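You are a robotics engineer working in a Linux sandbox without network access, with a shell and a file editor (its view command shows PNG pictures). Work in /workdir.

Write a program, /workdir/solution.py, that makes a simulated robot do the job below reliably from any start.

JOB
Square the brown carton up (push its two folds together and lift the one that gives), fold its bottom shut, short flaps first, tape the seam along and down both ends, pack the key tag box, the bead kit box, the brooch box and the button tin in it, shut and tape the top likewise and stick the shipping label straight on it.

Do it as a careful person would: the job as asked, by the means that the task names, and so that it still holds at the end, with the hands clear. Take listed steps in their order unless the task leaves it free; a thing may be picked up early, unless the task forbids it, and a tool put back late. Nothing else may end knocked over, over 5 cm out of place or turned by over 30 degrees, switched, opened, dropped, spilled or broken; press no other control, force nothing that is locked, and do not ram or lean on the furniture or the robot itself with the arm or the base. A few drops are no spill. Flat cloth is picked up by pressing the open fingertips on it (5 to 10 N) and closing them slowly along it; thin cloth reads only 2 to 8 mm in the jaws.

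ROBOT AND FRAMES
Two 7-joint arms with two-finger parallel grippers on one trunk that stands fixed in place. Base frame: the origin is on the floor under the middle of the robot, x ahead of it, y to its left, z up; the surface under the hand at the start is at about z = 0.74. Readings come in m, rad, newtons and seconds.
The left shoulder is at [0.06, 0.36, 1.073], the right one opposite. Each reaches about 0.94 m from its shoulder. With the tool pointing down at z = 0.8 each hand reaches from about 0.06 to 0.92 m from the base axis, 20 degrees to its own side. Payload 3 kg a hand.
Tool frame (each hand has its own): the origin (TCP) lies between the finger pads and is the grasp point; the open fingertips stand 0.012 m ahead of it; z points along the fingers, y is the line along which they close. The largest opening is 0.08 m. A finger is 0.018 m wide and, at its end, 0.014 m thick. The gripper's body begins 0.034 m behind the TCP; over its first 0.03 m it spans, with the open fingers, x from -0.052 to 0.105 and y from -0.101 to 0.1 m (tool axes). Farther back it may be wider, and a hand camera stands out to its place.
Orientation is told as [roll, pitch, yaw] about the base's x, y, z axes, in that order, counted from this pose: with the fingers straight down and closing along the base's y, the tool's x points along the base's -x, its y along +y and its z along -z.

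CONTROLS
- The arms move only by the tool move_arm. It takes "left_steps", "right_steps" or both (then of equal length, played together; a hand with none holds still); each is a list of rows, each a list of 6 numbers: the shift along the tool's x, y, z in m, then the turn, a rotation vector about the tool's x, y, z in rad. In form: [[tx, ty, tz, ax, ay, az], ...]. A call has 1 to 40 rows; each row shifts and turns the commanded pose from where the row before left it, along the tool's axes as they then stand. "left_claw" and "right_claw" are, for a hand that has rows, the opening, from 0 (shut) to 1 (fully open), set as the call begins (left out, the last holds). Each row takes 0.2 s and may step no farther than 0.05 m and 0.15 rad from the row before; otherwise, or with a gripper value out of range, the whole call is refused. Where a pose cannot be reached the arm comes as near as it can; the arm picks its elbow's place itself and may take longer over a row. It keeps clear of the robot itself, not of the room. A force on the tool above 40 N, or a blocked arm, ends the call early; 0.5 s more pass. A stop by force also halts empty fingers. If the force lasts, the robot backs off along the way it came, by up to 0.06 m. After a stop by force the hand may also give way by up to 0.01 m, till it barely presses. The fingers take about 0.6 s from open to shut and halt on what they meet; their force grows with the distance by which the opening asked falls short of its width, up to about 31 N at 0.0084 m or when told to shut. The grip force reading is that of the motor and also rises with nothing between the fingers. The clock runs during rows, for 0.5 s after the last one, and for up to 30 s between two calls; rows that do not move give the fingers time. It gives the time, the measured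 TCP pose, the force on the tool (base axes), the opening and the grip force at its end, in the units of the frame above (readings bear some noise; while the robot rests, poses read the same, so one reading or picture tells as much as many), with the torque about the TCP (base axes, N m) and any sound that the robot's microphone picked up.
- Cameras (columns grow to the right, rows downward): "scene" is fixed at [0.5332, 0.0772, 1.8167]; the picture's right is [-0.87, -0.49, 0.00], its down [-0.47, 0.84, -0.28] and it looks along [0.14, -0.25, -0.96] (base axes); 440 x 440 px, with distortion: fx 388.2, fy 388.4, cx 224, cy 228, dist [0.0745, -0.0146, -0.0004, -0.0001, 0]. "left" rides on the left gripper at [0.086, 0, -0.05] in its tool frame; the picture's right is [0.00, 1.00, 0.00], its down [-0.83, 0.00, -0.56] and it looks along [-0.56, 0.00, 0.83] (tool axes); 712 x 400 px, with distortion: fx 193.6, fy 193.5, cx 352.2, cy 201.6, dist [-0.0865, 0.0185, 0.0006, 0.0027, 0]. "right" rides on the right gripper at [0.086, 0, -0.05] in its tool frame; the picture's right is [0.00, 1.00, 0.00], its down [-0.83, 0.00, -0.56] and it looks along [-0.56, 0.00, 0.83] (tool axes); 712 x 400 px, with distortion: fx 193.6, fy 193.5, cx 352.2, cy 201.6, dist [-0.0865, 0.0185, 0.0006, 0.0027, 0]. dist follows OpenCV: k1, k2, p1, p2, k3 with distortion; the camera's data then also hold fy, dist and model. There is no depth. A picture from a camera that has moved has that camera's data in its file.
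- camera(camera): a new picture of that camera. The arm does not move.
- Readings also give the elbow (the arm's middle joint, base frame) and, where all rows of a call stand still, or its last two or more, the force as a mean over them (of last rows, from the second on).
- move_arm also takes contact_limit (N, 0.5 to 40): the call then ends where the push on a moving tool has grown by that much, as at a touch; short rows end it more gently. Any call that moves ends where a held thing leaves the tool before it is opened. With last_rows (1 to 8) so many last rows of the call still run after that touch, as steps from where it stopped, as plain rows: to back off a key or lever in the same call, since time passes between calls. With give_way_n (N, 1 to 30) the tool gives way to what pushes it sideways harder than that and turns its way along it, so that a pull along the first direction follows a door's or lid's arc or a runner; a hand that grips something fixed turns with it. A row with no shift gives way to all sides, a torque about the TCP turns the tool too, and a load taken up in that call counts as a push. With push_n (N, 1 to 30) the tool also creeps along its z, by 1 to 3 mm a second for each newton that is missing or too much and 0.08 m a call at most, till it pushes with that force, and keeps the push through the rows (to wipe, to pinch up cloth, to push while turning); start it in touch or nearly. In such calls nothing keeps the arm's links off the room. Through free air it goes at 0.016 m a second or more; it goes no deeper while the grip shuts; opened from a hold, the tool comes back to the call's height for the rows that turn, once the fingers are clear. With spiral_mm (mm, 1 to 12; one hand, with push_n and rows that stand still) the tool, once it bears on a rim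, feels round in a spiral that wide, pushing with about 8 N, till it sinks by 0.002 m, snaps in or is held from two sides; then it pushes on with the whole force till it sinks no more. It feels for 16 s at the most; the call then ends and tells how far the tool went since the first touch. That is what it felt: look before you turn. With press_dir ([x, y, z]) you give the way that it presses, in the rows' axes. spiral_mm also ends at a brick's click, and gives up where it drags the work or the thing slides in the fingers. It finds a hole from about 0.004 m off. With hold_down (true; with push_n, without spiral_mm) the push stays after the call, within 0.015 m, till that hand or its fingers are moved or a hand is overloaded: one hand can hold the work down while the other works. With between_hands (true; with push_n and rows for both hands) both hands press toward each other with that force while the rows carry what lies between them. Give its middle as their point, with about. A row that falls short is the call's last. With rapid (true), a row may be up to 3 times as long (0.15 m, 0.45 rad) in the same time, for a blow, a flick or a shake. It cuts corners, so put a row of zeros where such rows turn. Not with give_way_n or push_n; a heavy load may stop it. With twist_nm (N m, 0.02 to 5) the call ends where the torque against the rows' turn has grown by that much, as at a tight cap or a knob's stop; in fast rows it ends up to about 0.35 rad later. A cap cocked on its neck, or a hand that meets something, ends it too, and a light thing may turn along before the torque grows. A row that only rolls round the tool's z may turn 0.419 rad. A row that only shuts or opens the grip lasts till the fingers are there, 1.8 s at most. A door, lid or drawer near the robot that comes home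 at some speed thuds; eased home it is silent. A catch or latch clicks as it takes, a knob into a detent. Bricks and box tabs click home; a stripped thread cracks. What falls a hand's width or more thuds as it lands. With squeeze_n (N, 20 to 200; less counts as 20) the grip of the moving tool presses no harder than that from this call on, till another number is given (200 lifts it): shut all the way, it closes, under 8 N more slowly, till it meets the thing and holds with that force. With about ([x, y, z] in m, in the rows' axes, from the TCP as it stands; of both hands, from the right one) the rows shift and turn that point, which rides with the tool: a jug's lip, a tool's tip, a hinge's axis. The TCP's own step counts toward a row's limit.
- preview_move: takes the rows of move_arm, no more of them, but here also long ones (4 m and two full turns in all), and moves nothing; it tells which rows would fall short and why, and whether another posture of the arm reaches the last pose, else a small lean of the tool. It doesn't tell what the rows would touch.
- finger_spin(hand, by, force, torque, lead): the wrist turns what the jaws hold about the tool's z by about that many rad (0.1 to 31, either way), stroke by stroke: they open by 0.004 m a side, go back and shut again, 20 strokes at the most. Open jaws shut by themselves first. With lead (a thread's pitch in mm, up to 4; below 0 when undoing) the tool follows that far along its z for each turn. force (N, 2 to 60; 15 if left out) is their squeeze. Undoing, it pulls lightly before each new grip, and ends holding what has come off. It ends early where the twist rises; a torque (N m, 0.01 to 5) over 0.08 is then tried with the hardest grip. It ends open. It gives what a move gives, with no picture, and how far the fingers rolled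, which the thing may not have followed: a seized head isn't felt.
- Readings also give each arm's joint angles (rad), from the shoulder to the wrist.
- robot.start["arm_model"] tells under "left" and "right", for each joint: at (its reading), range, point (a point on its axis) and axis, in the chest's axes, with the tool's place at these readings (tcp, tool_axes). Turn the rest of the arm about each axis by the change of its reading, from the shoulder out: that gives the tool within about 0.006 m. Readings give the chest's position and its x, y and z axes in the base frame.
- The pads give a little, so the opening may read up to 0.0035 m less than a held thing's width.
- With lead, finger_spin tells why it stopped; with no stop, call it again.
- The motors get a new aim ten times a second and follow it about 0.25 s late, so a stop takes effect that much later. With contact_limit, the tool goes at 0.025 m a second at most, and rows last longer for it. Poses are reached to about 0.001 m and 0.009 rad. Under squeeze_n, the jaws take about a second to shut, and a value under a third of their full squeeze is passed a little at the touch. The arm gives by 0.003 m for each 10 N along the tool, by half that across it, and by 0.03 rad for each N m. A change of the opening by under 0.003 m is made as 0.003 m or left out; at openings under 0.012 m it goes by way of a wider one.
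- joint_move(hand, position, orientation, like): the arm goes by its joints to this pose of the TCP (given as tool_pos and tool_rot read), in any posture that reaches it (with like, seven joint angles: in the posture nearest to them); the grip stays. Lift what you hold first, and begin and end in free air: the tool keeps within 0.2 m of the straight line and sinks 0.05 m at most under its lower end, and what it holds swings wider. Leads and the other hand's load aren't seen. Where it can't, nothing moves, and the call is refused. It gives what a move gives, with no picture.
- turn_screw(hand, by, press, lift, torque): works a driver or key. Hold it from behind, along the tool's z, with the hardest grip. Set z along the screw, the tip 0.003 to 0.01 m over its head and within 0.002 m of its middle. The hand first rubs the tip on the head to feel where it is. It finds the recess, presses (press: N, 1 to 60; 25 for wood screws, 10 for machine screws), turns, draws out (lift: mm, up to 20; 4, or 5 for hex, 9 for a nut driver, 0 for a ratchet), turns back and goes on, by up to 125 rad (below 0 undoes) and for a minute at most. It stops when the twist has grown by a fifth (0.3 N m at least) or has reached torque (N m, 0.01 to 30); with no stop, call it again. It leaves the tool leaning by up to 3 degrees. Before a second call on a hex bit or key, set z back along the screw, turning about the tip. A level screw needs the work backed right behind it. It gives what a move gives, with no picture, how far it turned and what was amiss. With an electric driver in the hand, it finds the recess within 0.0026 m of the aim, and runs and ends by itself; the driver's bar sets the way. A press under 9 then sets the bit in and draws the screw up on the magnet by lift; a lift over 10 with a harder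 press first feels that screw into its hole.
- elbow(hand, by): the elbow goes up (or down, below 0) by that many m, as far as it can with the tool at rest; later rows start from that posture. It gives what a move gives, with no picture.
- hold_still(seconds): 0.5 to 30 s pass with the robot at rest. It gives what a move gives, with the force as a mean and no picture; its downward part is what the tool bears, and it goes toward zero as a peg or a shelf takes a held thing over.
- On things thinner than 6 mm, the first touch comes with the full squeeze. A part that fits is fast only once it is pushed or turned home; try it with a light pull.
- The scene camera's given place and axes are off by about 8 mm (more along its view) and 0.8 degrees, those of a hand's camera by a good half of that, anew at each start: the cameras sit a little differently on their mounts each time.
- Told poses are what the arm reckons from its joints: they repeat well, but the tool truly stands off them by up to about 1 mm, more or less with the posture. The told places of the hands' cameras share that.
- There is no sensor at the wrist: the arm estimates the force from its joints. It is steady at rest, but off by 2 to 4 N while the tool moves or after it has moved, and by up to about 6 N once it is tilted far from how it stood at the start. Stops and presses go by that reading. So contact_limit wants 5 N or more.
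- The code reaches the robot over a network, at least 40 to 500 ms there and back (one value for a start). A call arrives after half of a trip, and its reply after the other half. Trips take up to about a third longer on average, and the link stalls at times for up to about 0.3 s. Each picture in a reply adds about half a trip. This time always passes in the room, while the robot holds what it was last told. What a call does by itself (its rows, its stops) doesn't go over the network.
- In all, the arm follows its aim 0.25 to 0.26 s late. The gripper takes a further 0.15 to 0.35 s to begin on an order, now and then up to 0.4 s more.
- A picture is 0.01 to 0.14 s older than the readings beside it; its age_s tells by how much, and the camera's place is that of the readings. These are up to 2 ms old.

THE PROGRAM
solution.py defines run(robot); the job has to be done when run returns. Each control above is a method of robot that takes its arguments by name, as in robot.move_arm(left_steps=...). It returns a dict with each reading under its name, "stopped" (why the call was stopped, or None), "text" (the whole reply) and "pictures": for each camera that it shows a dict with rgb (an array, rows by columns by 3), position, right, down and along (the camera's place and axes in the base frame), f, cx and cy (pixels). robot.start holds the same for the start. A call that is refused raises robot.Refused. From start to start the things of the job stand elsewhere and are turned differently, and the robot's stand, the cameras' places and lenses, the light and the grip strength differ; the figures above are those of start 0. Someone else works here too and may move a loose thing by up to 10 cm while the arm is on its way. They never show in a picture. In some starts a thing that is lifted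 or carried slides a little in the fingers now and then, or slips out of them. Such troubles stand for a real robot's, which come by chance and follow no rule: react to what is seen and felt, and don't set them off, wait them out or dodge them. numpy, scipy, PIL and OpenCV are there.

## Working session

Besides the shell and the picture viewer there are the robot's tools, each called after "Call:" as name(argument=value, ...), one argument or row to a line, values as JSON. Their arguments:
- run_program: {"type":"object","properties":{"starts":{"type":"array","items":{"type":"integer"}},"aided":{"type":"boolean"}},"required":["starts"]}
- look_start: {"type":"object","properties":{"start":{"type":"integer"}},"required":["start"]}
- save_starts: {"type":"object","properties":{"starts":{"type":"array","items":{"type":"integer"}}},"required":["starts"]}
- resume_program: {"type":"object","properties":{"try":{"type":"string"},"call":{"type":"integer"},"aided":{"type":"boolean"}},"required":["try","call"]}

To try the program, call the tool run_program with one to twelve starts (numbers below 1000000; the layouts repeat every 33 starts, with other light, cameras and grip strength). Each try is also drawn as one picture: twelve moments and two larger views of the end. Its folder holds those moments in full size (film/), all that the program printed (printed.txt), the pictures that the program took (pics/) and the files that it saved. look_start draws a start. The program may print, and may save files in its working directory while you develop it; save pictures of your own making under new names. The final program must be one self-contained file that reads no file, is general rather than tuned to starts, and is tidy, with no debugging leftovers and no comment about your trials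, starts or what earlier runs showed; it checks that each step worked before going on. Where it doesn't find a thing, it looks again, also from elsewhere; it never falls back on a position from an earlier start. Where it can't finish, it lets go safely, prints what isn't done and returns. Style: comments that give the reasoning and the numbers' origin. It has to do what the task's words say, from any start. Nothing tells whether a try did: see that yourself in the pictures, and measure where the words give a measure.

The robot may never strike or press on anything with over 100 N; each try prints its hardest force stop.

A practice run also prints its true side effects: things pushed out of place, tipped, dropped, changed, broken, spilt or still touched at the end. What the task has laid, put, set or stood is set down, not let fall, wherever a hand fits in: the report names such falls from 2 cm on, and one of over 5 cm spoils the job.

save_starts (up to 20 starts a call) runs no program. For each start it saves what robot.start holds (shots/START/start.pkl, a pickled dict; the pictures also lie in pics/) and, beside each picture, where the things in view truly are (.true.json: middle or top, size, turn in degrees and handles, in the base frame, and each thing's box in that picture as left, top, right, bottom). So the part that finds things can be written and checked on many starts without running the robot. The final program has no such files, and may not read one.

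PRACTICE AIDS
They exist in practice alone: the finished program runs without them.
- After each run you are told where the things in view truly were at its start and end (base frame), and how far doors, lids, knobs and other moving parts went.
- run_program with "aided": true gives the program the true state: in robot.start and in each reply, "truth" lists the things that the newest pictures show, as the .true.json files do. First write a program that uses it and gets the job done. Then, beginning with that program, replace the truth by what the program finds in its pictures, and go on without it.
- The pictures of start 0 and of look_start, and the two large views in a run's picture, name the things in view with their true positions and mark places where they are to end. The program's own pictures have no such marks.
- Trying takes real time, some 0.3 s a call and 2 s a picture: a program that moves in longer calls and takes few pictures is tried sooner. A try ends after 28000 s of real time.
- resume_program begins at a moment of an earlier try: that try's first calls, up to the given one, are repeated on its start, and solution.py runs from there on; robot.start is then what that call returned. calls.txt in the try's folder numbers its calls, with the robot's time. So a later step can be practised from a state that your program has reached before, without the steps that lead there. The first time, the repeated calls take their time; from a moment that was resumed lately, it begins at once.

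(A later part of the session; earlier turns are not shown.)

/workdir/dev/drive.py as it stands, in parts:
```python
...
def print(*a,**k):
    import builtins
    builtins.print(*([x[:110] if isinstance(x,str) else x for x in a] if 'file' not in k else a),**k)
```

Call:
run_program(
  starts=[33,37,38,39,40,41,42,43,44,45,46,47],
  aided=true,
)

```text
start 33: the program ran to its end; ended at 33 s after 19 calls; force stops 0; side effects: none; picture: runs/116_start33/film.png
truly, at the start (base frame, m): brown carton middle [0.649, -0.188, 0.742], turned -71.0 degrees; key tag box middle [0.736, 0.196, 0.754], turned 87.0 degrees; brown carton inside top [0.607, -0.202, 0.818], turned -71.0 degrees; bead kit box middle [0.615, -0.005, 0.757], turned 81.0 degrees; brooch box middle [0.767, 0.011, 0.756], turned -52.0 degrees; button tin middle [0.624, 0.091, 0.754], turned 59.0 degrees; shipping label middle [0.886, 0.009, 0.815], turned -65.0 degrees; brown carton front bottom flap middle [0.565, -0.216, 0.742], turned to 0.0 degrees (shut 90.0, open 0.0); brown carton left bottom flap middle [0.557, -0.182, 0.748], turned to 0.0 degrees (shut 90.0, open 0.0); brown carton back bottom flap middle [0.613, -0.358, 0.751], turned to 0.0 degrees (shut 90.0, open 0.0); brown carton left wall middle [0.637, -0.154, 0.748], turned to 2.0 degrees (shut 90.0, open 0.0); brown carton back wall middle [0.697, -0.329, 0.751], turned to 178.0 degrees (shut 90.0, open 0.0); brown carton left top flap middle [0.718, -0.127, 0.748], turned to 0.0 degrees (shut 90.0, open 0.0); brown carton front top flap middle [0.733, -0.159, 0.742], turned to 0.0 degrees (shut 90.0, open 0.0); brown carton back top flap middle [0.781, -0.301, 0.751], turned to 0.0 degrees (shut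 90.0, open 0.0)
truly, at the end (base frame, m): brown carton middle [0.649, -0.188, 0.742], turned -71.0 degrees; key tag box middle [0.736, 0.196, 0.754], turned 87.0 degrees; brown carton inside top [0.607, -0.202, 0.818], turned -71.0 degrees; bead kit box middle [0.615, -0.005, 0.757], turned 81.0 degrees; brooch box middle [0.767, 0.011, 0.756], turned -52.0 degrees; button tin middle [0.624, 0.091, 0.754], turned 59.0 degrees; shipping label middle [0.886, 0.009, 0.815], turned -65.0 degrees; brown carton back wall middle [0.697, -0.329, 0.751], turned to 178.0 degrees (shut 90.0, open 0.0); brown carton back bottom flap middle [0.613, -0.358, 0.751], turned to 0.0 degrees (shut 90.0, open 0.0); brown carton back top flap middle [0.781, -0.301, 0.751], turned to 0.0 degrees (shut 90.0, open 0.0); brown carton left top flap middle [0.718, -0.127, 0.748], turned to 0.0 degrees (shut 90.0, open 0.0); label feeder middle [0.91, 0.02, 0.777], turned -65.0 degrees; brown carton front bottom flap middle [0.565, -0.216, 0.742], turned to 0.0 degrees (shut 90.0, open 0.0); red tape gun middle [0.767, -0.566, 0.769], turned -4.0 degrees; brown carton left wall middle [0.637, -0.154, 0.748], turned to 2.0 degrees (shut 90.0, open 0.0); brown carton front top flap middle [0.733, -0.159, 0.742], turned to 0.0 degrees (shut 90.0, open 0.0)
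truly, parts that move: brown carton front bottom flap turns from 90 (shut) to 0 (open) degrees: 0 at the start, 0 to 0 on the way, 0 at the end; brown carton left bottom flap turns from 90 (shut) to 0 (open) degrees: 0 at the start, 0 to 0 on the way, 0 at the end; brown carton back bottom flap turns from 90 (shut) to 0 (open) degrees: 0 at the start, 0 to 0 on the way, 0 at the end; brown carton left wall turns from 90 (shut) to 0 (open) degrees: 2 at the start, 2 to 2 on the way, 2 at the end; brown carton back wall turns from 90 (shut) to 0 (open) degrees: 178 at the start, 178 to 178 on the way, 178 at the end; brown carton left top flap turns from 90 (shut) to 0 (open) degrees: 0 at the start, 0 to 0 on the way, 0 at the end; brown carton front top flap turns from 90 (shut) to 0 (open) degrees: 0 at the start, 0 to 0 on the way, 0 at the end; brown carton back top flap turns from 90 (shut) to 0 (open) degrees: 0 at the start, 0 to 0 on the way, 0 at the end

start 37: the program ran to its end; ended at 33 s after 19 calls; force stops 0; side effects: none; picture: runs/116_start37/film.png
truly, at the start (base frame, m): brown carton middle [0.578, -0.154, 0.742], turned -99.0 degrees; key tag box middle [0.502, 0.026, 0.754], turned -16.0 degrees; brown carton inside top [0.533, -0.147, 0.818], turned -99.0 degrees; bead kit box middle [0.46, 0.125, 0.757], turned -90.0 degrees; brooch box middle [0.652, 0.025, 0.756], turned 80.0 degrees; button tin middle [0.568, 0.123, 0.754], turned 123.0 degrees; shipping label middle [0.746, 0.017, 0.815], turned -105.0 degrees; brown carton back bottom flap middle [0.467, -0.288, 0.751], turned to 0.0 degrees (shut 90.0, open 0.0); brown carton back wall middle [0.554, -0.302, 0.751], turned to 178.0 degrees (shut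 90.0, open 0.0); brown carton front bottom flap middle [0.49, -0.14, 0.742], turned to 0.0 degrees (shut 90.0, open 0.0); brown carton left bottom flap middle [0.499, -0.106, 0.748], turned to 0.0 degrees (shut 90.0, open 0.0); brown carton back top flap middle [0.642, -0.316, 0.751], turned to 0.0 degrees (shut 90.0, open 0.0); brown carton left wall middle [0.583, -0.119, 0.748], turned to 2.0 degrees (shut 90.0, open 0.0); label feeder middle [0.771, 0.01, 0.777], turned -105.0 degrees; brown carton front top flap middle [0.665, -0.168, 0.742], turned to 0.0 degrees (shut 90.0, open 0.0); brown carton left top flap middle [0.667, -0.132, 0.748], turned to 0.0 degrees (shut 90.0, open 0.0)
truly, at the end (base frame, m): brown carton middle [0.578, -0.154, 0.742], turned -99.0 degrees; key tag box middle [0.502, 0.026, 0.754], turned -16.0 degrees; brown carton inside top [0.533, -0.147, 0.818], turned -99.0 degrees; bead kit box middle [0.46, 0.125, 0.757], turned -90.0 degrees; brooch box middle [0.652, 0.025, 0.756], turned 80.0 degrees; button tin middle [0.568, 0.123, 0.754], turned 123.0 degrees; shipping label middle [0.746, 0.017, 0.815], turned -105.0 degrees; label feeder middle [0.771, 0.01, 0.777], turned -105.0 degrees; brown carton back top flap middle [0.642, -0.316, 0.751], turned to 0.0 degrees (shut 90.0, open 0.0); leaflet middle [0.923, -0.301, 0.873], turned -85.0 degrees; brown carton back wall middle [0.554, -0.302, 0.751], turned to 178.0 degrees (shut 90.0, open 0.0); brown carton left top flap middle [0.667, -0.132, 0.748], turned to 0.0 degrees (shut 90.0, open 0.0); red tape gun middle [0.596, -0.574, 0.769], turned 10.0 degrees; brown carton front top flap middle [0.665, -0.168, 0.742], turned to 0.0 degrees (shut 90.0, open 0.0); brown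 carton left wall middle [0.583, -0.119, 0.748], turned to 2.0 degrees (shut 90.0, open 0.0); brown carton back bottom flap middle [0.467, -0.288, 0.751], turned to 0.0 degrees (shut 90.0, open 0.0)
truly, parts that move: brown carton back bottom flap turns from 90 (shut) to 0 (open) degrees: 0 at the start, 0 to 0 on the way, 0 at the end; brown carton back wall turns from 90 (shut) to 0 (open) degrees: 178 at the start, 178 to 178 on the way, 178 at the end; brown carton front bottom flap turns from 90 (shut) to 0 (open) degrees: 0 at the start, 0 to 0 on the way, 0 at the end; brown carton left bottom flap turns from 90 (shut) to 0 (open) degrees: 0 at the start, 0 to 0 on the way, 0 at the end; brown carton back top flap turns from 90 (shut) to 0 (open) degrees: 0 at the start, 0 to 0 on the way, 0 at the end; brown carton left wall turns from 90 (shut) to 0 (open) degrees: 2 at the start, 2 to 2 on the way, 2 at the end; brown carton front top flap turns from 90 (shut) to 0 (open) degrees: 0 at the start, 0 to 0 on the way, 0 at the end; brown carton left top flap turns from 90 (shut) to 0 (open) degrees: 0 at the start, 0 to 0 on the way, 0 at the end

start 38: the program ran to its end; ended at 32 s after 19 calls; force stops 0; side effects: none; picture: runs/116_start38/film.png
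truly, at the start (base frame, m): brown carton middle [0.66, -0.056, 0.742], turned -68.0 degrees; key tag box middle [0.61, 0.17, 0.754], turned -15.0 degrees; brown carton inside top [0.619, -0.073, 0.818], turned -68.0 degrees; bead kit box middle [0.768, 0.143, 0.757], turned 32.0 degrees; brooch box middle [0.655, 0.369, 0.756], turned 38.0 degrees; button tin middle [0.668, 0.25, 0.754], turned 3.0 degrees; shipping label middle [0.882, 0.167, 0.815], turned -104.0 degrees; brown carton back bottom flap middle [0.636, -0.229, 0.751], turned to 0.0 degrees (shut 90.0, open 0.0); brown carton back wall middle [0.718, -0.195, 0.751], turned to 178.0 degrees (shut 90.0, open 0.0); red tape gun middle [0.711, -0.383, 0.769], turned 10.0 degrees; brown carton back top flap middle [0.8, -0.161, 0.751], turned to 0.0 degrees (shut 90.0, open 0.0); brown carton front bottom flap middle [0.578, -0.09, 0.742], turned to 0.0 degrees (shut 90.0, open 0.0); brown carton left bottom flap middle [0.569, -0.056, 0.748], turned to 0.0 degrees (shut 90.0, open 0.0); brown carton left wall middle [0.647, -0.024, 0.748], turned to 2.0 degrees (shut 90.0, open 0.0); brown carton front top flap middle [0.743, -0.022, 0.742], turned to 0.0 degrees (shut 90.0, open 0.0); brown carton left top flap middle [0.726, 0.009, 0.748], turned to 0.0 degrees (shut 90.0, open 0.0)
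truly, at the end (base frame, m): brown carton middle [0.66, -0.056, 0.742], turned -68.0 degrees; key tag box middle [0.61, 0.17, 0.754], turned -15.0 degrees; brown carton inside top [0.619, -0.073, 0.818], turned -68.0 degrees; bead kit box middle [0.768, 0.143, 0.757], turned 32.0 degrees; brooch box middle [0.655, 0.369, 0.756], turned 38.0 degrees; button tin middle [0.668, 0.25, 0.754], turned 3.0 degrees; shipping label middle [0.882, 0.167, 0.815], turned -104.0 degrees; red tape gun middle [0.711, -0.383, 0.769], turned 10.0 degrees; brown carton left top flap middle [0.726, 0.009, 0.748], turned to 0.0 degrees (shut 90.0, open 0.0); brown carton left wall middle [0.647, -0.024, 0.748], turned to 2.0 degrees (shut 90.0, open 0.0); brown carton right bottom flap middle [0.653, -0.26, 0.744], turned to -0.0 degrees (shut 90.0, open 0.0); brown carton front top flap middle [0.743, -0.022, 0.742], turned to 0.0 degrees (shut 90.0, open 0.0); brown carton back bottom flap middle [0.636, -0.229, 0.751], turned to 0.0 degrees (shut 90.0, open 0.0); brown carton back wall middle [0.718, -0.195, 0.751], turned to 178.0 degrees (shut 90.0, open 0.0); brown carton left bottom flap middle [0.569, -0.056, 0.748], turned to 0.0 degrees (shut 90.0, open 0.0); brown carton front bottom flap middle [0.578, -0.09, 0.742], turned to 0.0 degrees (shut 90.0, open 0.0)
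truly, parts that move: brown carton back bottom flap turns from 90 (shut) to 0 (open) degrees: 0 at the start, 0 to 0 on the way, 0 at the end; brown carton back wall turns from 90 (shut) to 0 (open) degrees: 178 at the start, 178 to 178 on the way, 178 at the end; brown carton back top flap turns from 90 (shut) to 0 (open) degrees: 0 at the start, 0 to 0 on the way, 0 at the end; brown carton front bottom flap turns from 90 (shut) to 0 (open) degrees: 0 at the start, 0 to 0 on the way, 0 at the end; brown carton left bottom flap turns from 90 (shut) to 0 (open) degrees: 0 at the start, 0 to 0 on the way, 0 at the end; brown carton left wall turns from 90 (shut) to 0 (open) degrees: 2 at the start, 2 to 2 on the way, 2 at the end; brown carton front top flap turns from 90 (shut) to 0 (open) degrees: 0 at the start, 0 to 0 on the way, 0 at the end; brown carton left top flap turns from 90 (shut) to 0 (open) degrees: 0 at the start, 0 to 0 on the way, 0 at the end

start 39: the program ran to its end; ended at 35 s after 19 calls; force stops 0; side effects: none; picture: runs/116_start39/film.png
truly, at the start (base frame, m): brown carton middle [0.589, -0.212, 0.742], turned -79.0 degrees; key tag box middle [0.69, -0.015, 0.754], turned 26.0 degrees; brown carton inside top [0.545, -0.221, 0.818], turned -79.0 degrees; bead kit box middle [0.508, 0.109, 0.757], turned -82.0 degrees; brooch box middle [0.595, 0.21, 0.756], turned 49.0 degrees; button tin middle [0.521, -0.004, 0.754], turned 141.0 degrees; shipping label middle [0.805, 0.056, 0.815], turned -75.0 degrees; brown carton back bottom flap middle [0.53, -0.376, 0.751], turned to 0.0 degrees (shut 90.0, open 0.0); brown carton front bottom flap middle [0.501, -0.229, 0.742], turned to 0.0 degrees (shut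 90.0, open 0.0); brown carton back wall middle [0.617, -0.359, 0.751], turned to 178.0 degrees (shut 90.0, open 0.0); brown carton left bottom flap middle [0.498, -0.194, 0.748], turned to 0.0 degrees (shut 90.0, open 0.0); brown carton left wall middle [0.582, -0.178, 0.748], turned to 2.0 degrees (shut 90.0, open 0.0); brown carton back top flap middle [0.704, -0.343, 0.751], turned to 0.0 degrees (shut 90.0, open 0.0); brown carton front top flap middle [0.676, -0.196, 0.742], turned to 0.0 degrees (shut 90.0, open 0.0); brown carton left top flap middle [0.665, -0.162, 0.748], turned to 0.0 degrees (shut 90.0, open 0.0); label feeder middle [0.83, 0.062, 0.777], turned -75.0 degrees
truly, at the end (base frame, m): brown carton middle [0.589, -0.212, 0.742], turned -79.0 degrees; key tag box middle [0.69, -0.015, 0.754], turned 26.0 degrees; brown carton inside top [0.545, -0.221, 0.818], turned -79.0 degrees; bead kit box middle [0.508, 0.109, 0.757], turned -82.0 degrees; brooch box middle [0.595, 0.21, 0.756], turned 49.0 degrees; button tin middle [0.521, -0.004, 0.754], turned 141.0 degrees; shipping label middle [0.805, 0.056, 0.815], turned -75.0 degrees; brown carton back top flap middle [0.704, -0.343, 0.751], turned to 0.0 degrees (shut 90.0, open 0.0); brown carton back wall middle [0.617, -0.359, 0.751], turned to 178.0 degrees (shut 90.0, open 0.0); label feeder middle [0.83, 0.062, 0.777], turned -75.0 degrees; brown carton back bottom flap middle [0.53, -0.376, 0.751], turned to 0.0 degrees (shut 90.0, open 0.0); red tape gun middle [0.705, -0.543, 0.769], turned -2.0 degrees; brown carton front top flap middle [0.676, -0.196, 0.742], turned to 0.0 degrees (shut 90.0, open 0.0); brown carton left top flap middle [0.665, -0.162, 0.748], turned to 0.0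 degrees (shut 90.0, open 0.0); brown carton left wall middle [0.582, -0.178, 0.748], turned to 2.0 degrees (shut 90.0, open 0.0); brown carton front bottom flap middle [0.501, -0.229, 0.742], turned to 0.0 degrees (shut 90.0, open 0.0)
truly, parts that move: brown carton back bottom flap turns from 90 (shut) to 0 (open) degrees: 0 at the start, 0 to 0 on the way, 0 at the end; brown carton front bottom flap turns from 90 (shut) to 0 (open) degrees: 0 at the start, 0 to 0 on the way, 0 at the end; brown carton back wall turns from 90 (shut) to 0 (open) degrees: 178 at the start, 178 to 178 on the way, 178 at the end; brown carton left bottom flap turns from 90 (shut) to 0 (open) degrees: 0 at the start, 0 to 0 on the way, 0 at the end; brown carton left wall turns from 90 (shut) to 0 (open) degrees: 2 at the start, 2 to 2 on the way, 2 at the end; brown carton back top flap turns from 90 (shut) to 0 (open) degrees: 0 at the start, 0 to 0 on the way, 0 at the end; brown carton front top flap turns from 90 (shut) to 0 (open) degrees: 0 at the start, 0 to 0 on the way, 0 at the end; brown carton left top flap turns from 90 (shut) to 0 (open) degrees: 0 at the start, 0 to 0 on the way, 0 at the end

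start 40: the program ran to its end; ended at 33 s after 19 calls; force stops 0; side effects: none; picture: runs/116_start40/film.png
truly, at the start (base frame, m): brown carton middle [0.621, -0.031, 0.742], turned -125.0 degrees; key tag box middle [0.441, 0.171, 0.754], turned 57.0 degrees; brown carton inside top [0.585, -0.006, 0.818], turned -125.0 degrees; bead kit box middle [0.469, 0.315, 0.757], turned -94.0 degrees; brooch box middle [0.581, 0.299, 0.756], turned 6.0 degrees; button tin middle [0.543, 0.189, 0.754], turned -79.0 degrees; shipping label middle [0.689, 0.215, 0.815], turned -117.0 degrees; label feeder middle [0.713, 0.203, 0.777], turned -117.0 degrees; brown carton left top flap middle [0.711, -0.052, 0.748], turned to 0.0 degrees (shut 90.0, open 0.0); brown carton front top flap middle [0.694, -0.083, 0.742], turned to 0.0 degrees (shut 90.0, open 0.0); brown carton back top flap middle [0.608, -0.205, 0.751], turned to 0.0 degrees (shut 90.0, open 0.0); brown carton left wall middle [0.641, -0.003, 0.748], turned to 2.0 degrees (shut 90.0, open 0.0); brown carton back wall middle [0.535, -0.154, 0.751], turned to 178.0 degrees (shut 90.0, open 0.0); brown carton right top flap middle [0.584, -0.232, 0.744], turned to -0.0 degrees (shut 90.0, open 0.0); brown carton right wall middle [0.515, -0.183, 0.744], turned to 2.0 degrees (shut 90.0, open 0.0); brown carton left bottom flap middle [0.572, 0.046, 0.748], turned to 0.0 degrees (shut 90.0, open 0.0)
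truly, at the end (base frame, m): brown carton middle [0.621, -0.031, 0.742], turned -125.0 degrees; key tag box middle [0.441, 0.171, 0.754], turned 57.0 degrees; brown carton inside top [0.585, -0.006, 0.818], turned -125.0 degrees; bead kit box middle [0.469, 0.315, 0.757], turned -94.0 degrees; brooch box middle [0.581, 0.299, 0.756], turned 6.0 degrees; button tin middle [0.543, 0.189, 0.754], turned -79.0 degrees; shipping label middle [0.689, 0.215, 0.815], turned -117.0 degrees; red tape gun middle [0.69, -0.386, 0.769], turned 27.0 degrees; label feeder middle [0.713, 0.203, 0.777], turned -117.0 degrees; brown carton left wall middle [0.641, -0.003, 0.748], turned to 2.0 degrees (shut 90.0, open 0.0); brown carton left top flap middle [0.711, -0.052, 0.748], turned to 0.0 degrees (shut 90.0, open 0.0); brown carton left bottom flap middle [0.572, 0.046, 0.748], turned to 0.0 degrees (shut 90.0, open 0.0); brown carton front top flap middle [0.694, -0.083, 0.742], turned to 0.0 degrees (shut 90.0, open 0.0); brown carton front bottom flap middle [0.548, 0.02, 0.742], turned to 0.0 degrees (shut 90.0, open 0.0); brown carton back top flap middle [0.608, -0.205, 0.751], turned to 0.0 degrees (shut 90.0, open 0.0); leaflet middle [0.993, -0.028, 0.873], turned -96.0 degrees
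truly, parts that move: brown carton left top flap turns from 90 (shut) to 0 (open) degrees: 0 at the start, 0 to 0 on the way, 0 at the end; brown carton front top flap turns from 90 (shut) to 0 (open) degrees: 0 at the start, 0 to 0 on the way, 0 at the end; brown carton back top flap turns from 90 (shut) to 0 (open) degrees: 0 at the start, 0 to 0 on the way, 0 at the end; brown carton left wall turns from 90 (shut) to 0 (open) degrees: 2 at the start, 2 to 2 on the way, 2 at the end; brown carton back wall turns from 90 (shut) to 0 (open) degrees: 178 at the start, 178 to 178 on the way, 178 at the end; brown carton right top flap turns from 90 (shut) to 0 (open) degrees: -0 at the start, -0 to -0 on the way, -0 at the end; brown carton right wall turns from 90 (shut) to 0 (open) degrees: 2 at the start, 2 to 2 on the way, 2 at the end; brown carton left bottom flap turns from 90 (shut) to 0 (open) degrees: 0 at the start, 0 to 0 on the way, 0 at the end

start 41: the program ran to its end; ended at 34 s after 19 calls; force stops 0; side effects: none; picture: runs/116_start41/film.png
truly, at the start (base frame, m): brown carton middle [0.568, -0.082, 0.742], turned -78.0 degrees; key tag box middle [0.42, 0.081, 0.754], turned 98.0 degrees; brown carton inside top [0.525, -0.091, 0.818], turned -78.0 degrees; bead kit box middle [0.473, 0.211, 0.757], turned -25.0 degrees; brooch box middle [0.612, 0.276, 0.756], turned -90.0 degrees; button tin middle [0.563, 0.095, 0.754], turned -68.0 degrees; shipping label middle [0.762, 0.05, 0.815], turned -62.0 degrees; brown carton back wall middle [0.598, -0.229, 0.751], turned to 178.0 degrees (shut 90.0, open 0.0); brown carton back bottom flap middle [0.511, -0.247, 0.751], turned to 0.0 degrees (shut 90.0, open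 0.0); brown carton back top flap middle [0.686, -0.211, 0.751], turned to 0.0 degrees (shut 90.0, open 0.0); brown carton left wall middle [0.561, -0.048, 0.748], turned to 2.0 degrees (shut 90.0, open 0.0); brown carton front bottom flap middle [0.481, -0.1, 0.742], turned to 0.0 degrees (shut 90.0, open 0.0); brown carton front top flap middle [0.655, -0.065, 0.742], turned to 0.0 degrees (shut 90.0, open 0.0); brown carton left bottom flap middle [0.478, -0.065, 0.748], turned to 0.0 degrees (shut 90.0, open 0.0); brown carton left top flap middle [0.645, -0.031, 0.748], turned to 0.0 degrees (shut 90.0, open 0.0); label feeder middle [0.785, 0.062, 0.777], turned -62.0 degrees
truly, at the end (base frame, m): brown carton middle [0.568, -0.082, 0.742], turned -78.0 degrees; key tag box middle [0.42, 0.081, 0.754], turned 98.0 degrees; brown carton inside top [0.525, -0.091, 0.818], turned -78.0 degrees; bead kit box middle [0.473, 0.211, 0.757], turned -25.0 degrees; brooch box middle [0.612, 0.276, 0.756], turned -90.0 degrees; button tin middle [0.563, 0.095, 0.754], turned -68.0 degrees; shipping label middle [0.762, 0.05, 0.815], turned -62.0 degrees; label feeder middle [0.785, 0.062, 0.777], turned -62.0 degrees; brown carton left top flap middle [0.645, -0.031, 0.748], turned to 0.0 degrees (shut 90.0, open 0.0); red tape gun middle [0.699, -0.51, 0.769], turned -3.0 degrees; brown carton right top flap middle [0.689, -0.247, 0.744], turned to -0.0 degrees (shut 90.0, open 0.0); brown carton right wall middle [0.606, -0.264, 0.744], turned to 2.0 degrees (shut 90.0, open 0.0); brown carton back top flap middle [0.686, -0.211, 0.751], turned to 0.0 degrees (shut 90.0, open 0.0); brown carton front top flap middle [0.655, -0.065, 0.742], turned to 0.0 degrees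 (shut 90.0, open 0.0); brown carton back wall middle [0.598, -0.229, 0.751], turned to 178.0 degrees (shut 90.0, open 0.0); brown carton left wall middle [0.561, -0.048, 0.748], turned to 2.0 degrees (shut 90.0, open 0.0)
truly, parts that move: brown carton back wall turns from 90 (shut) to 0 (open) degrees: 178 at the start, 178 to 178 on the way, 178 at the end; brown carton back bottom flap turns from 90 (shut) to 0 (open) degrees: 0 at the start, 0 to 0 on the way, 0 at the end; brown carton back top flap turns from 90 (shut) to 0 (open) degrees: 0 at the start, 0 to 0 on the way, 0 at the end; brown carton left wall turns from 90 (shut) to 0 (open) degrees: 2 at the start, 2 to 2 on the way, 2 at the end; brown carton front bottom flap turns from 90 (shut) to 0 (open) degrees: 0 at the start, 0 to 0 on the way, 0 at the end; brown carton front top flap turns from 90 (shut) to 0 (open) degrees: 0 at the start, 0 to 0 on the way, 0 at the end; brown carton left bottom flap turns from 90 (shut) to 0 (open) degrees: 0 at the start, 0 to 0 on the way, 0 at the end; brown carton left top flap turns from 90 (shut) to 0 (open) degrees: 0 at the start, 0 to 0 on the way, 0 at the end

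start 42: the program ran to its end; ended at 35 s after 19 calls; force stops 0; side effects: none; picture: runs/116_start42/film.png
truly, at the start (base frame, m): brown carton middle [0.622, -0.173, 0.742], turned 17.0 degrees; key tag box middle [0.607, 0.346, 0.754], turned -96.0 degrees; brown carton inside top [0.635, -0.215, 0.818], turned 17.0 degrees; bead kit box middle [0.54, 0.166, 0.757], turned 138.0 degrees; brooch box middle [0.694, 0.132, 0.756], turned 110.0 degrees; button tin middle [0.498, -0.017, 0.754], turned 19.0 degrees; shipping label middle [0.781, 0.131, 0.815], turned -94.0 degrees; label feeder middle [0.807, 0.129, 0.777], turned -94.0 degrees; brown carton left bottom flap middle [0.613, -0.264, 0.748], turned to 0.0 degrees (shut 90.0, open 0.0); brown carton front bottom flap middle [0.648, -0.258, 0.742], turned to 0.0 degrees (shut 90.0, open 0.0); brown carton left wall middle [0.589, -0.183, 0.748], turned to 2.0 degrees (shut 90.0, open 0.0); brown carton back bottom flap middle [0.791, -0.215, 0.751], turned to 0.0 degrees (shut 90.0, open 0.0); brown carton back wall middle [0.766, -0.13, 0.751], turned to 178.0 degrees (shut 90.0, open 0.0); brown carton left top flap middle [0.564, -0.101, 0.748], turned to 0.0 degrees (shut 90.0, open 0.0); brown carton front top flap middle [0.597, -0.088, 0.742], turned to 0.0 degrees (shut 90.0, open 0.0); brown carton back top flap middle [0.741, -0.045, 0.751], turned to 0.0 degrees (shut 90.0, open 0.0)
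truly, at the end (base frame, m): key tag box middle [0.607, 0.346, 0.754], turned -96.0 degrees; brown carton inside top [0.635, -0.215, 0.818], turned 17.0 degrees; bead kit box middle [0.54, 0.166, 0.757], turned 138.0 degrees; brooch box middle [0.694, 0.132, 0.756], turned 110.0 degrees; button tin middle [0.498, -0.017, 0.754], turned 19.0 degrees; shipping label middle [0.781, 0.131, 0.815], turned -94.0 degrees; red tape gun middle [0.641, -0.468, 0.769], turned 16.0 degrees; label feeder middle [0.807, 0.129, 0.777], turned -94.0 degrees; brown carton back top flap middle [0.741, -0.045, 0.751], turned to 0.0 degrees (shut 90.0, open 0.0); brown carton left bottom flap middle [0.613, -0.264, 0.748], turned to 0.0 degrees (shut 90.0, open 0.0); brown carton front bottom flap middle [0.648, -0.258, 0.742], turned to 0.0 degrees (shut 90.0, open 0.0); brown carton back bottom flap middle [0.791, -0.215, 0.751], turned to 0.0 degrees (shut 90.0, open 0.0); brown carton front top flap middle [0.597, -0.088, 0.742], turned to 0.0 degrees (shut 90.0, open 0.0); brown carton back wall middle [0.766, -0.13, 0.751], turned to 178.0 degrees (shut 90.0, open 0.0); brown carton left wall middle [0.589, -0.183, 0.748], turned to 2.0 degrees (shut 90.0, open 0.0); brown carton left top flap middle [0.564, -0.101, 0.748], turned to 0.0 degrees (shut 90.0, open 0.0)
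truly, parts that move: brown carton left bottom flap turns from 90 (shut) to 0 (open) degrees: 0 at the start, 0 to 0 on the way, 0 at the end; brown carton front bottom flap turns from 90 (shut) to 0 (open) degrees: 0 at the start, 0 to 0 on the way, 0 at the end; brown carton left wall turns from 90 (shut) to 0 (open) degrees: 2 at the start, 2 to 2 on the way, 2 at the end; brown carton back bottom flap turns from 90 (shut) to 0 (open) degrees: 0 at the start, 0 to 0 on the way, 0 at the end; brown carton back wall turns from 90 (shut) to 0 (open) degrees: 178 at the start, 178 to 178 on the way, 178 at the end; brown carton left top flap turns from 90 (shut) to 0 (open) degrees: 0 at the start, 0 to 0 on the way, 0 at the end; brown carton front top flap turns from 90 (shut) to 0 (open) degrees: 0 at the start, 0 to 0 on the way, 0 at the end; brown carton back top flap turns from 90 (shut) to 0 (open) degrees: 0 at the start, 0 to 0 on the way, 0 at the end

start 43: the program ran to its end; ended at 37 s after 19 calls; force stops 0; side effects: none; picture: runs/116_start43/film.png
truly, at the start (base frame, m): brown carton middle [0.594, -0.226, 0.742], turned -67.0 degrees; key tag box middle [0.576, -0.011, 0.754], turned 161.0 degrees; brown carton inside top [0.553, -0.244, 0.818], turned -67.0 degrees; bead kit box middle [0.53, 0.211, 0.757], turned -56.0 degrees; brooch box middle [0.671, 0.087, 0.756], turned -18.0 degrees; button tin middle [0.679, -0.012, 0.754], turned -99.0 degrees; shipping label middle [0.814, 0.008, 0.815], turned -76.0 degrees; brown carton left bottom flap middle [0.502, -0.227, 0.748], turned to 0.0 degrees (shut 90.0, open 0.0); brown carton front bottom flap middle [0.512, -0.261, 0.742], turned to 0.0 degrees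 (shut 90.0, open 0.0); brown carton left wall middle [0.581, -0.194, 0.748], turned to 2.0 degrees (shut 90.0, open 0.0); brown carton back bottom flap middle [0.57, -0.399, 0.751], turned to 0.0 degrees (shut 90.0, open 0.0); brown carton back wall middle [0.652, -0.365, 0.751], turned to 178.0 degrees (shut 90.0, open 0.0); brown carton left top flap middle [0.659, -0.161, 0.748], turned to 0.0 degrees (shut 90.0, open 0.0); brown carton front top flap middle [0.676, -0.192, 0.742], turned to 0.0 degrees (shut 90.0, open 0.0); label feeder middle [0.839, 0.014, 0.777], turned -76.0 degrees; brown carton back top flap middle [0.734, -0.331, 0.751], turned to 0.0 degrees (shut 90.0, open 0.0)
truly, at the end (base frame, m): brown carton middle [0.594, -0.226, 0.742], turned -67.0 degrees; key tag box middle [0.576, -0.011, 0.754], turned 161.0 degrees; brown carton inside top [0.553, -0.244, 0.818], turned -67.0 degrees; bead kit box middle [0.53, 0.211, 0.757], turned -56.0 degrees; brooch box middle [0.671, 0.087, 0.756], turned -18.0 degrees; button tin middle [0.679, -0.012, 0.754], turned -99.0 degrees; shipping label middle [0.814, 0.008, 0.815], turned -76.0 degrees; brown carton back wall middle [0.652, -0.365, 0.751], turned to 178.0 degrees (shut 90.0, open 0.0); brown carton back top flap middle [0.734, -0.331, 0.751], turned to 0.0 degrees (shut 90.0, open 0.0); label feeder middle [0.839, 0.014, 0.777], turned -76.0 degrees; brown carton back bottom flap middle [0.57, -0.399, 0.751], turned to 0.0 degrees (shut 90.0, open 0.0); brown carton front top flap middle [0.676, -0.192, 0.742], turned to 0.0 degrees (shut 90.0, open 0.0); brown carton left wall middle [0.581, -0.194, 0.748], turned to 2.0 degrees (shut 90.0, open 0.0); brown carton left top flap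 middle [0.659, -0.161, 0.748], turned to 0.0 degrees (shut 90.0, open 0.0); red tape gun middle [0.68, -0.594, 0.769], turned 15.0 degrees; brown carton front bottom flap middle [0.512, -0.261, 0.742], turned to 0.0 degrees (shut 90.0, open 0.0)
truly, parts that move: brown carton left bottom flap turns from 90 (shut) to 0 (open) degrees: 0 at the start, 0 to 0 on the way, 0 at the end; brown carton front bottom flap turns from 90 (shut) to 0 (open) degrees: 0 at the start, 0 to 0 on the way, 0 at the end; brown carton left wall turns from 90 (shut) to 0 (open) degrees: 2 at the start, 2 to 2 on the way, 2 at the end; brown carton back bottom flap turns from 90 (shut) to 0 (open) degrees: 0 at the start, 0 to 0 on the way, 0 at the end; brown carton back wall turns from 90 (shut) to 0 (open) degrees: 178 at the start, 178 to 178 on the way, 178 at the end; brown carton left top flap turns from 90 (shut) to 0 (open) degrees: 0 at the start, 0 to 0 on the way, 0 at the end; brown carton front top flap turns from 90 (shut) to 0 (open) degrees: 0 at the start, 0 to 0 on the way, 0 at the end; brown carton back top flap turns from 90 (shut) to 0 (open) degrees: 0 at the start, 0 to 0 on the way, 0 at the end

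start 44: the program ran to its end; ended at 35 s after 19 calls; force stops 0; side effects: none; picture: runs/116_start44/film.png
truly, at the start (base frame, m): brown carton middle [0.632, -0.051, 0.742], turned -92.0 degrees; key tag box middle [0.444, 0.015, 0.754], turned 122.0 degrees; brown carton inside top [0.588, -0.05, 0.818], turned -92.0 degrees; bead kit box middle [0.55, 0.157, 0.757], turned -25.0 degrees; brooch box middle [0.577, 0.27, 0.756], turned -11.0 degrees; button tin middle [0.428, 0.228, 0.754], turned -70.0 degrees; shipping label middle [0.7, 0.172, 0.815], turned -106.0 degrees; brown carton back wall middle [0.627, -0.201, 0.751], turned to 178.0 degrees (shut 90.0, open 0.0); brown carton back bottom flap middle [0.539, -0.198, 0.751], turned to 0.0 degrees (shut 90.0, open 0.0); brown carton back top flap middle [0.716, -0.204, 0.751], turned to 0.0 degrees (shut 90.0, open 0.0); red tape gun middle [0.652, -0.377, 0.769], turned 0.0 degrees; brown carton front bottom flap middle [0.544, -0.048, 0.742], turned to 0.0 degrees (shut 90.0, open 0.0); brown carton left wall middle [0.634, -0.016, 0.748], turned to 2.0 degrees (shut 90.0, open 0.0); label feeder middle [0.725, 0.165, 0.777], turned -106.0 degrees; brown carton front top flap middle [0.721, -0.054, 0.742], turned to 0.0 degrees (shut 90.0, open 0.0); brown carton left bottom flap middle [0.549, -0.013, 0.748], turned to 0.0 degrees (shut 90.0, open 0.0)
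truly, at the end (base frame, m): brown carton middle [0.632, -0.051, 0.742], turned -92.0 degrees; key tag box middle [0.444, 0.015, 0.754], turned 122.0 degrees; brown carton inside top [0.588, -0.05, 0.818], turned -92.0 degrees; bead kit box middle [0.55, 0.157, 0.757], turned -25.0 degrees; brooch box middle [0.577, 0.27, 0.756], turned -11.0 degrees; button tin middle [0.428, 0.228, 0.754], turned -70.0 degrees; shipping label middle [0.7, 0.172, 0.815], turned -106.0 degrees; red tape gun middle [0.652, -0.377, 0.769], turned 0.0 degrees; label feeder middle [0.725, 0.165, 0.777], turned -106.0 degrees; brown carton left top flap middle [0.719, -0.019, 0.748], turned to 0.0 degrees (shut 90.0, open 0.0); brown carton left wall middle [0.634, -0.016, 0.748], turned to 2.0 degrees (shut 90.0, open 0.0); brown carton front top flap middle [0.721, -0.054, 0.742], turned to 0.0 degrees (shut 90.0, open 0.0); brown carton right wall middle [0.626, -0.236, 0.744], turned to 2.0 degrees (shut 90.0, open 0.0); brown carton back top flap middle [0.716, -0.204, 0.751], turned to 0.0 degrees (shut 90.0, open 0.0); brown carton left bottom flap middle [0.549, -0.013, 0.748], turned to 0.0 degrees (shut 90.0, open 0.0); brown carton back wall middle [0.627, -0.201, 0.751], turned to 178.0 degrees (shut 90.0, open 0.0)
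truly, parts that move: brown carton back wall turns from 90 (shut) to 0 (open) degrees: 178 at the start, 178 to 178 on the way, 178 at the end; brown carton back bottom flap turns from 90 (shut) to 0 (open) degrees: 0 at the start, 0 to 0 on the way, 0 at the end; brown carton back top flap turns from 90 (shut) to 0 (open) degrees: 0 at the start, 0 to 0 on the way, 0 at the end; brown carton front bottom flap turns from 90 (shut) to 0 (open) degrees: 0 at the start, 0 to 0 on the way, 0 at the end; brown carton left wall turns from 90 (shut) to 0 (open) degrees: 2 at the start, 2 to 2 on the way, 2 at the end; brown carton front top flap turns from 90 (shut) to 0 (open) degrees: 0 at the start, 0 to 0 on the way, 0 at the end; brown carton left bottom flap turns from 90 (shut) to 0 (open) degrees: 0 at the start, 0 to 0 on the way, 0 at the end; brown carton right bottom flap turns from 90 (shut) to 0 (open) degrees: -0 at the start, -0 to -0 on the way, -0 at the end

start 45: the program ran to its end; ended at 35 s after 19 calls; force stops 0; side effects: none; picture: runs/116_start45/film.png
truly, at the start (base frame, m): brown carton middle [0.653, -0.021, 0.742], turned -71.0 degrees; key tag box middle [0.553, 0.148, 0.754], turned -172.0 degrees; brown carton inside top [0.611, -0.036, 0.818], turned -71.0 degrees; bead kit box middle [0.56, 0.263, 0.757], turned 106.0 degrees; brooch box middle [0.636, 0.378, 0.756], turned -22.0 degrees; button tin middle [0.652, 0.15, 0.754], turned 110.0 degrees; shipping label middle [0.849, 0.174, 0.815], turned -122.0 degrees; brown carton back bottom flap middle [0.618, -0.192, 0.751], turned to 0.0 degrees (shut 90.0, open 0.0); brown carton back wall middle [0.702, -0.162, 0.751], turned to 178.0 degrees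 (shut 90.0, open 0.0); brown carton front bottom flap middle [0.569, -0.05, 0.742], turned to 0.0 degrees (shut 90.0, open 0.0); brown carton left bottom flap middle [0.561, -0.016, 0.748], turned to 0.0 degrees (shut 90.0, open 0.0); brown carton back top flap middle [0.786, -0.133, 0.751], turned to 0.0 degrees (shut 90.0, open 0.0); brown carton left wall middle [0.641, 0.012, 0.748], turned to 2.0 degrees (shut 90.0, open 0.0); brown carton front top flap middle [0.737, 0.009, 0.742], turned to 0.0 degrees (shut 90.0, open 0.0); brown carton left top flap middle [0.721, 0.04, 0.748], turned to 0.0 degrees (shut 90.0, open 0.0); red tape gun middle [0.782, -0.42, 0.769], turned -2.0 degrees
truly, at the end (base frame, m): brown carton middle [0.653, -0.021, 0.742], turned -71.0 degrees; key tag box middle [0.553, 0.148, 0.754], turned -172.0 degrees; brown carton inside top [0.611, -0.036, 0.818], turned -71.0 degrees; bead kit box middle [0.56, 0.263, 0.757], turned 106.0 degrees; brooch box middle [0.636, 0.378, 0.756], turned -22.0 degrees; button tin middle [0.652, 0.15, 0.754], turned 110.0 degrees; shipping label middle [0.849, 0.174, 0.815], turned -122.0 degrees; brown carton left top flap middle [0.721, 0.04, 0.748], turned to 0.0 degrees (shut 90.0, open 0.0); brown carton left wall middle [0.641, 0.012, 0.748], turned to 2.0 degrees (shut 90.0, open 0.0); red tape gun middle [0.782, -0.42, 0.769], turned -2.0 degrees; brown carton front top flap middle [0.737, 0.009, 0.742], turned to 0.0 degrees (shut 90.0, open 0.0); brown carton left bottom flap middle [0.561, -0.016, 0.748], turned to 0.0 degrees (shut 90.0, open 0.0); brown carton right bottom flap middle [0.634, -0.223, 0.744], turned to -0.0 degrees (shut 90.0, open 0.0); label feeder middle [0.871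, 0.16, 0.777], turned -122.0 degrees; brown carton right wall middle [0.714, -0.196, 0.744], turned to 2.0 degrees (shut 90.0, open 0.0); brown carton front bottom flap middle [0.569, -0.05, 0.742], turned to 0.0 degrees (shut 90.0, open 0.0)
truly, parts that move: brown carton back bottom flap turns from 90 (shut) to 0 (open) degrees: 0 at the start, 0 to 0 on the way, 0 at the end; brown carton back wall turns from 90 (shut) to 0 (open) degrees: 178 at the start, 178 to 178 on the way, 178 at the end; brown carton front bottom flap turns from 90 (shut) to 0 (open) degrees: 0 at the start, 0 to 0 on the way, 0 at the end; brown carton left bottom flap turns from 90 (shut) to 0 (open) degrees: 0 at the start, 0 to 0 on the way, 0 at the end; brown carton back top flap turns from 90 (shut) to 0 (open) degrees: 0 at the start, 0 to 0 on the way, 0 at the end; brown carton left wall turns from 90 (shut) to 0 (open) degrees: 2 at the start, 2 to 2 on the way, 2 at the end; brown carton front top flap turns from 90 (shut) to 0 (open) degrees: 0 at the start, 0 to 0 on the way, 0 at the end; brown carton left top flap turns from 90 (shut) to 0 (open) degrees: 0 at the start, 0 to 0 on the way, 0 at the end

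start 46: the program ran to its end; ended at 35 s after 19 calls; force stops 0; side effects: none; picture: runs/116_start46/film.png
truly, at the start (base frame, m): brown carton middle [0.625, -0.175, 0.742], turned -90.0 degrees; key tag box middle [0.713, 0.14, 0.754], turned -6.0 degrees; brown carton inside top [0.58, -0.175, 0.818], turned -90.0 degrees; bead kit box middle [0.518, -0.006, 0.757], turned 67.0 degrees; brooch box middle [0.457, 0.146, 0.756], turned 78.0 degrees; button tin middle [0.597, 0.182, 0.754], turned 148.0 degrees; shipping label middle [0.76, 0.04, 0.815], turned -90.0 degrees; brown carton back bottom flap middle [0.536, -0.325, 0.751], turned to 0.0 degrees (shut 90.0, open 0.0); brown carton front bottom flap middle [0.536, -0.175, 0.742], turned to 0.0 degrees (shut 90.0, open 0.0); brown carton left bottom flap middle [0.54, -0.14, 0.748], turned to 0.0 degrees (shut 90.0, open 0.0); brown carton back wall middle [0.625, -0.325, 0.751], turned to 178.0 degrees (shut 90.0, open 0.0); brown carton left wall middle [0.625, -0.14, 0.748], turned to 2.0 degrees (shut 90.0, open 0.0); label feeder middle [0.786, 0.04, 0.777], turned -90.0 degrees; brown carton back top flap middle [0.714, -0.325, 0.751], turned to 0.0 degrees (shut 90.0, open 0.0); brown carton front top flap middle [0.714, -0.175, 0.742], turned to 0.0 degrees (shut 90.0, open 0.0); brown carton left top flap middle [0.71, -0.14, 0.748], turned to 0.0 degrees (shut 90.0, open 0.0)
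truly, at the end (base frame, m): brown carton middle [0.625, -0.175, 0.742], turned -90.0 degrees; key tag box middle [0.713, 0.14, 0.754], turned -6.0 degrees; brown carton inside top [0.58, -0.175, 0.818], turned -90.0 degrees; bead kit box middle [0.518, -0.006, 0.757], turned 67.0 degrees; brooch box middle [0.457, 0.146, 0.756], turned 78.0 degrees; button tin middle [0.597, 0.182, 0.754], turned 148.0 degrees; shipping label middle [0.76, 0.04, 0.815], turned -90.0 degrees; label feeder middle [0.786, 0.04, 0.777], turned -90.0 degrees; brown carton back top flap middle [0.714, -0.325, 0.751], turned to 0.0 degrees (shut 90.0, open 0.0); brown carton back wall middle [0.625, -0.325, 0.751], turned to 178.0 degrees (shut 90.0, open 0.0); brown carton back bottom flap middle [0.536, -0.325, 0.751], turned to 0.0 degrees (shut 90.0, open 0.0); brown carton right bottom flap middle [0.54, -0.36, 0.744], turned to -0.0 degrees (shut 90.0, open 0.0); red tape gun middle [0.639, -0.556, 0.769], turned 10.0 degrees; brown carton front top flap middle [0.714, -0.175, 0.742], turned to 0.0 degrees (shut 90.0, open 0.0); brown carton left top flap middle [0.71, -0.14, 0.748], turned to 0.0 degrees (shut 90.0, open 0.0); brown carton left wall middle [0.625, -0.14, 0.748], turned to 2.0 degrees (shut 90.0, open 0.0)
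truly, parts that move: brown carton back bottom flap turns from 90 (shut) to 0 (open) degrees: 0 at the start, 0 to 0 on the way, 0 at the end; brown carton front bottom flap turns from 90 (shut) to 0 (open) degrees: 0 at the start, 0 to 0 on the way, 0 at the end; brown carton left bottom flap turns from 90 (shut) to 0 (open) degrees: 0 at the start, 0 to 0 on the way, 0 at the end; brown carton back wall turns from 90 (shut) to 0 (open) degrees: 178 at the start, 178 to 178 on the way, 178 at the end; brown carton left wall turns from 90 (shut) to 0 (open) degrees: 2 at the start, 2 to 2 on the way, 2 at the end; brown carton back top flap turns from 90 (shut) to 0 (open) degrees: 0 at the start, 0 to 0 on the way, 0 at the end; brown carton front top flap turns from 90 (shut) to 0 (open) degrees: 0 at the start, 0 to 0 on the way, 0 at the end; brown carton left top flap turns from 90 (shut) to 0 (open) degrees: 0 at the start, 0 to 0 on the way, 0 at the end

start 47: the program ran to its end; ended at 32 s after 19 calls; force stops 0; side effects: none; picture: runs/116_start47/film.png
truly, at the start (base frame, m): brown carton middle [0.646, -0.165, 0.742], turned -107.0 degrees; key tag box middle [0.534, 0.022, 0.754], turned 6.0 degrees; brown carton inside top [0.603, -0.152, 0.818], turned -107.0 degrees; bead kit box middle [0.543, 0.127, 0.757], turned -76.0 degrees; brooch box middle [0.668, 0.098, 0.756], turned 91.0 degrees; button tin middle [0.66, 0.017, 0.754], turned -1.0 degrees; shipping label middle [0.775, 0.07, 0.815], turned -53.0 degrees; brown carton back bottom flap middle [0.517, -0.282, 0.751], turned to 0.0 degrees (shut 90.0, open 0.0); brown carton back wall middle [0.602, -0.308, 0.751], turned to 178.0 degrees (shut 90.0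, open 0.0); brown carton front bottom flap middle [0.561, -0.139, 0.742], turned to 0.0 degrees (shut 90.0, open 0.0); brown carton left bottom flap middle [0.575, -0.106, 0.748], turned to 0.0 degrees (shut 90.0, open 0.0); brown carton left wall middle [0.656, -0.131, 0.748], turned to 2.0 degrees (shut 90.0, open 0.0); brown carton back top flap middle [0.687, -0.334, 0.751], turned to 0.0 degrees (shut 90.0, open 0.0); brown carton front top flap middle [0.731, -0.191, 0.742], turned to 0.0 degrees (shut 90.0, open 0.0); brown carton left top flap middle [0.738, -0.156, 0.748], turned to 0.0 degrees (shut 90.0, open 0.0); label feeder middle [0.795, 0.086, 0.777], turned -53.0 degrees
truly, at the end (base frame, m): brown carton middle [0.646, -0.165, 0.742], turned -107.0 degrees; key tag box middle [0.534, 0.022, 0.754], turned 6.0 degrees; brown carton inside top [0.603, -0.152, 0.818], turned -107.0 degrees; bead kit box middle [0.543, 0.127, 0.757], turned -76.0 degrees; brooch box middle [0.668, 0.098, 0.756], turned 91.0 degrees; button tin middle [0.66, 0.017, 0.754], turned -1.0 degrees; shipping label middle [0.775, 0.07, 0.815], turned -53.0 degrees; label feeder middle [0.795, 0.086, 0.777], turned -53.0 degrees; brown carton back top flap middle [0.687, -0.334, 0.751], turned to 0.0 degrees (shut 90.0, open 0.0); brown carton back wall middle [0.602, -0.308, 0.751], turned to 178.0 degrees (shut 90.0, open 0.0); brown carton back bottom flap middle [0.517, -0.282, 0.751], turned to 0.0 degrees (shut 90.0, open 0.0); brown carton front top flap middle [0.731, -0.191, 0.742], turned to 0.0 degrees (shut 90.0, open 0.0); brown carton left wall middle [0.656, -0.131, 0.748], turned to 2.0 degrees (shut 90.0, open 0.0); red tape gun middle [0.664, -0.59,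 0.769], turned 22.0 degrees; brown carton left bottom flap middle [0.575, -0.106, 0.748], turned to 0.0 degrees (shut 90.0, open 0.0); brown carton left top flap middle [0.738, -0.156, 0.748], turned to 0.0 degrees (shut 90.0, open 0.0)
truly, parts that move: brown carton back bottom flap turns from 90 (shut) to 0 (open) degrees: 0 at the start, 0 to 0 on the way, 0 at the end; brown carton back wall turns from 90 (shut) to 0 (open) degrees: 178 at the start, 178 to 178 on the way, 178 at the end; brown carton front bottom flap turns from 90 (shut) to 0 (open) degrees: 0 at the start, 0 to 0 on the way, 0 at the end; brown carton left bottom flap turns from 90 (shut) to 0 (open) degrees: 0 at the start, 0 to 0 on the way, 0 at the end; brown carton left wall turns from 90 (shut) to 0 (open) degrees: 2 at the start, 2 to 2 on the way, 2 at the end; brown carton back top flap turns from 90 (shut) to 0 (open) degrees: 0 at the start, 0 to 0 on the way, 0 at the end; brown carton front top flap turns from 90 (shut) to 0 (open) degrees: 0 at the start, 0 to 0 on the way, 0 at the end; brown carton left top flap turns from 90 (shut) to 0 (open) degrees: 0 at the start, 0 to 0 on the way, 0 at the end
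```

```bash
cd /workdir; grep -H "mounts" runs/116*/log.txt | sed 's/mounts.*front/front/' | cut -c1-110; grep -h "SEE" runs/116*/log.txt | grep -o " e [-0-9. ]* s[0-9.]*\|NONE.*" | awk '{m=($2^2+$3^2)^.5; if(m>3||$4^2>9||$1=="NONE") print}' ; python3 - <<'E'
import glob,re,pickle
have={}
for f in sorted(glob.glob('/workdir/runs/*/state_01.pkl')):
    s=int(re.search(r'start(\d+)',f).group(1))%33; have[s]=f.split('/')[3]
print(have,[s for s in range(33) if s not in have])
E
```

```text
runs/116_start33/log.txt:  front 0.515 [0.97 -0.372 0.213]
runs/116_start37/log.txt:  front 0.375 [1 -0.317 0.228]
runs/116_start38/log.txt:  front 0.515 [1.03 0 0.22]
runs/116_start39/log.txt:  front 0.425 [0.9 -0.252 0.208]
runs/116_start40/log.txt:  front 0.375 [1.005 -0.095 0.145]
runs/116_start41/log.txt:  front 0.375 [0.89 -0.322 0.213]
runs/116_start42/log.txt:  front 0.420 [0.965 -0.115 0.205]
runs/116_start43/log.txt:  front 0.425 [1.015 -0.242 0.198]
runs/116_start44/log.txt:  front 0.370 [1 0.065 0.135]
runs/116_start45/log.txt:  front 0.470 [1.05 0.023 0.093]
runs/116_start46/log.txt:  front 0.420 [0.95 -0.282 0.213]
runs/116_start47/log.txt:  front 0.420 [0.895 -0.292 0.208]
 e -3.1 -1.0 -0.1 s0.62
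 e -3.8 0.9 0.4 s0.66
 e 3.0 -3.1 -0.4 s0.81
 e 2.4 -2.0 0.3 s0.89
 e 2.6 -2.5 0.6 s0.90
 e 2.5 -1.8 0.0 s0.96
 e 3.2 -2.1 0.7 s0.76
 e 3.5 -1.2 0.2 s0.81
{0: '116_start33', 13: '116_start46', 9: '116_start42', 4: '116_start37', 18: '115_start18', 19: '110_start19', 24: '115_start24', 22: '111_start22', 1: '115_start1', 2: '115_start2', 28: '115_start28', 3: '115_start3', 5: '116_start38', 6: '116_start39', 7: '116_start40', 8: '116_start41', 10: '116_start43', 11: '116_start44', 12: '116_start45', 14: '116_start47'} [15, 16, 17, 20, 21, 23, 25, 26, 27, 29, 30, 31, 32]
```

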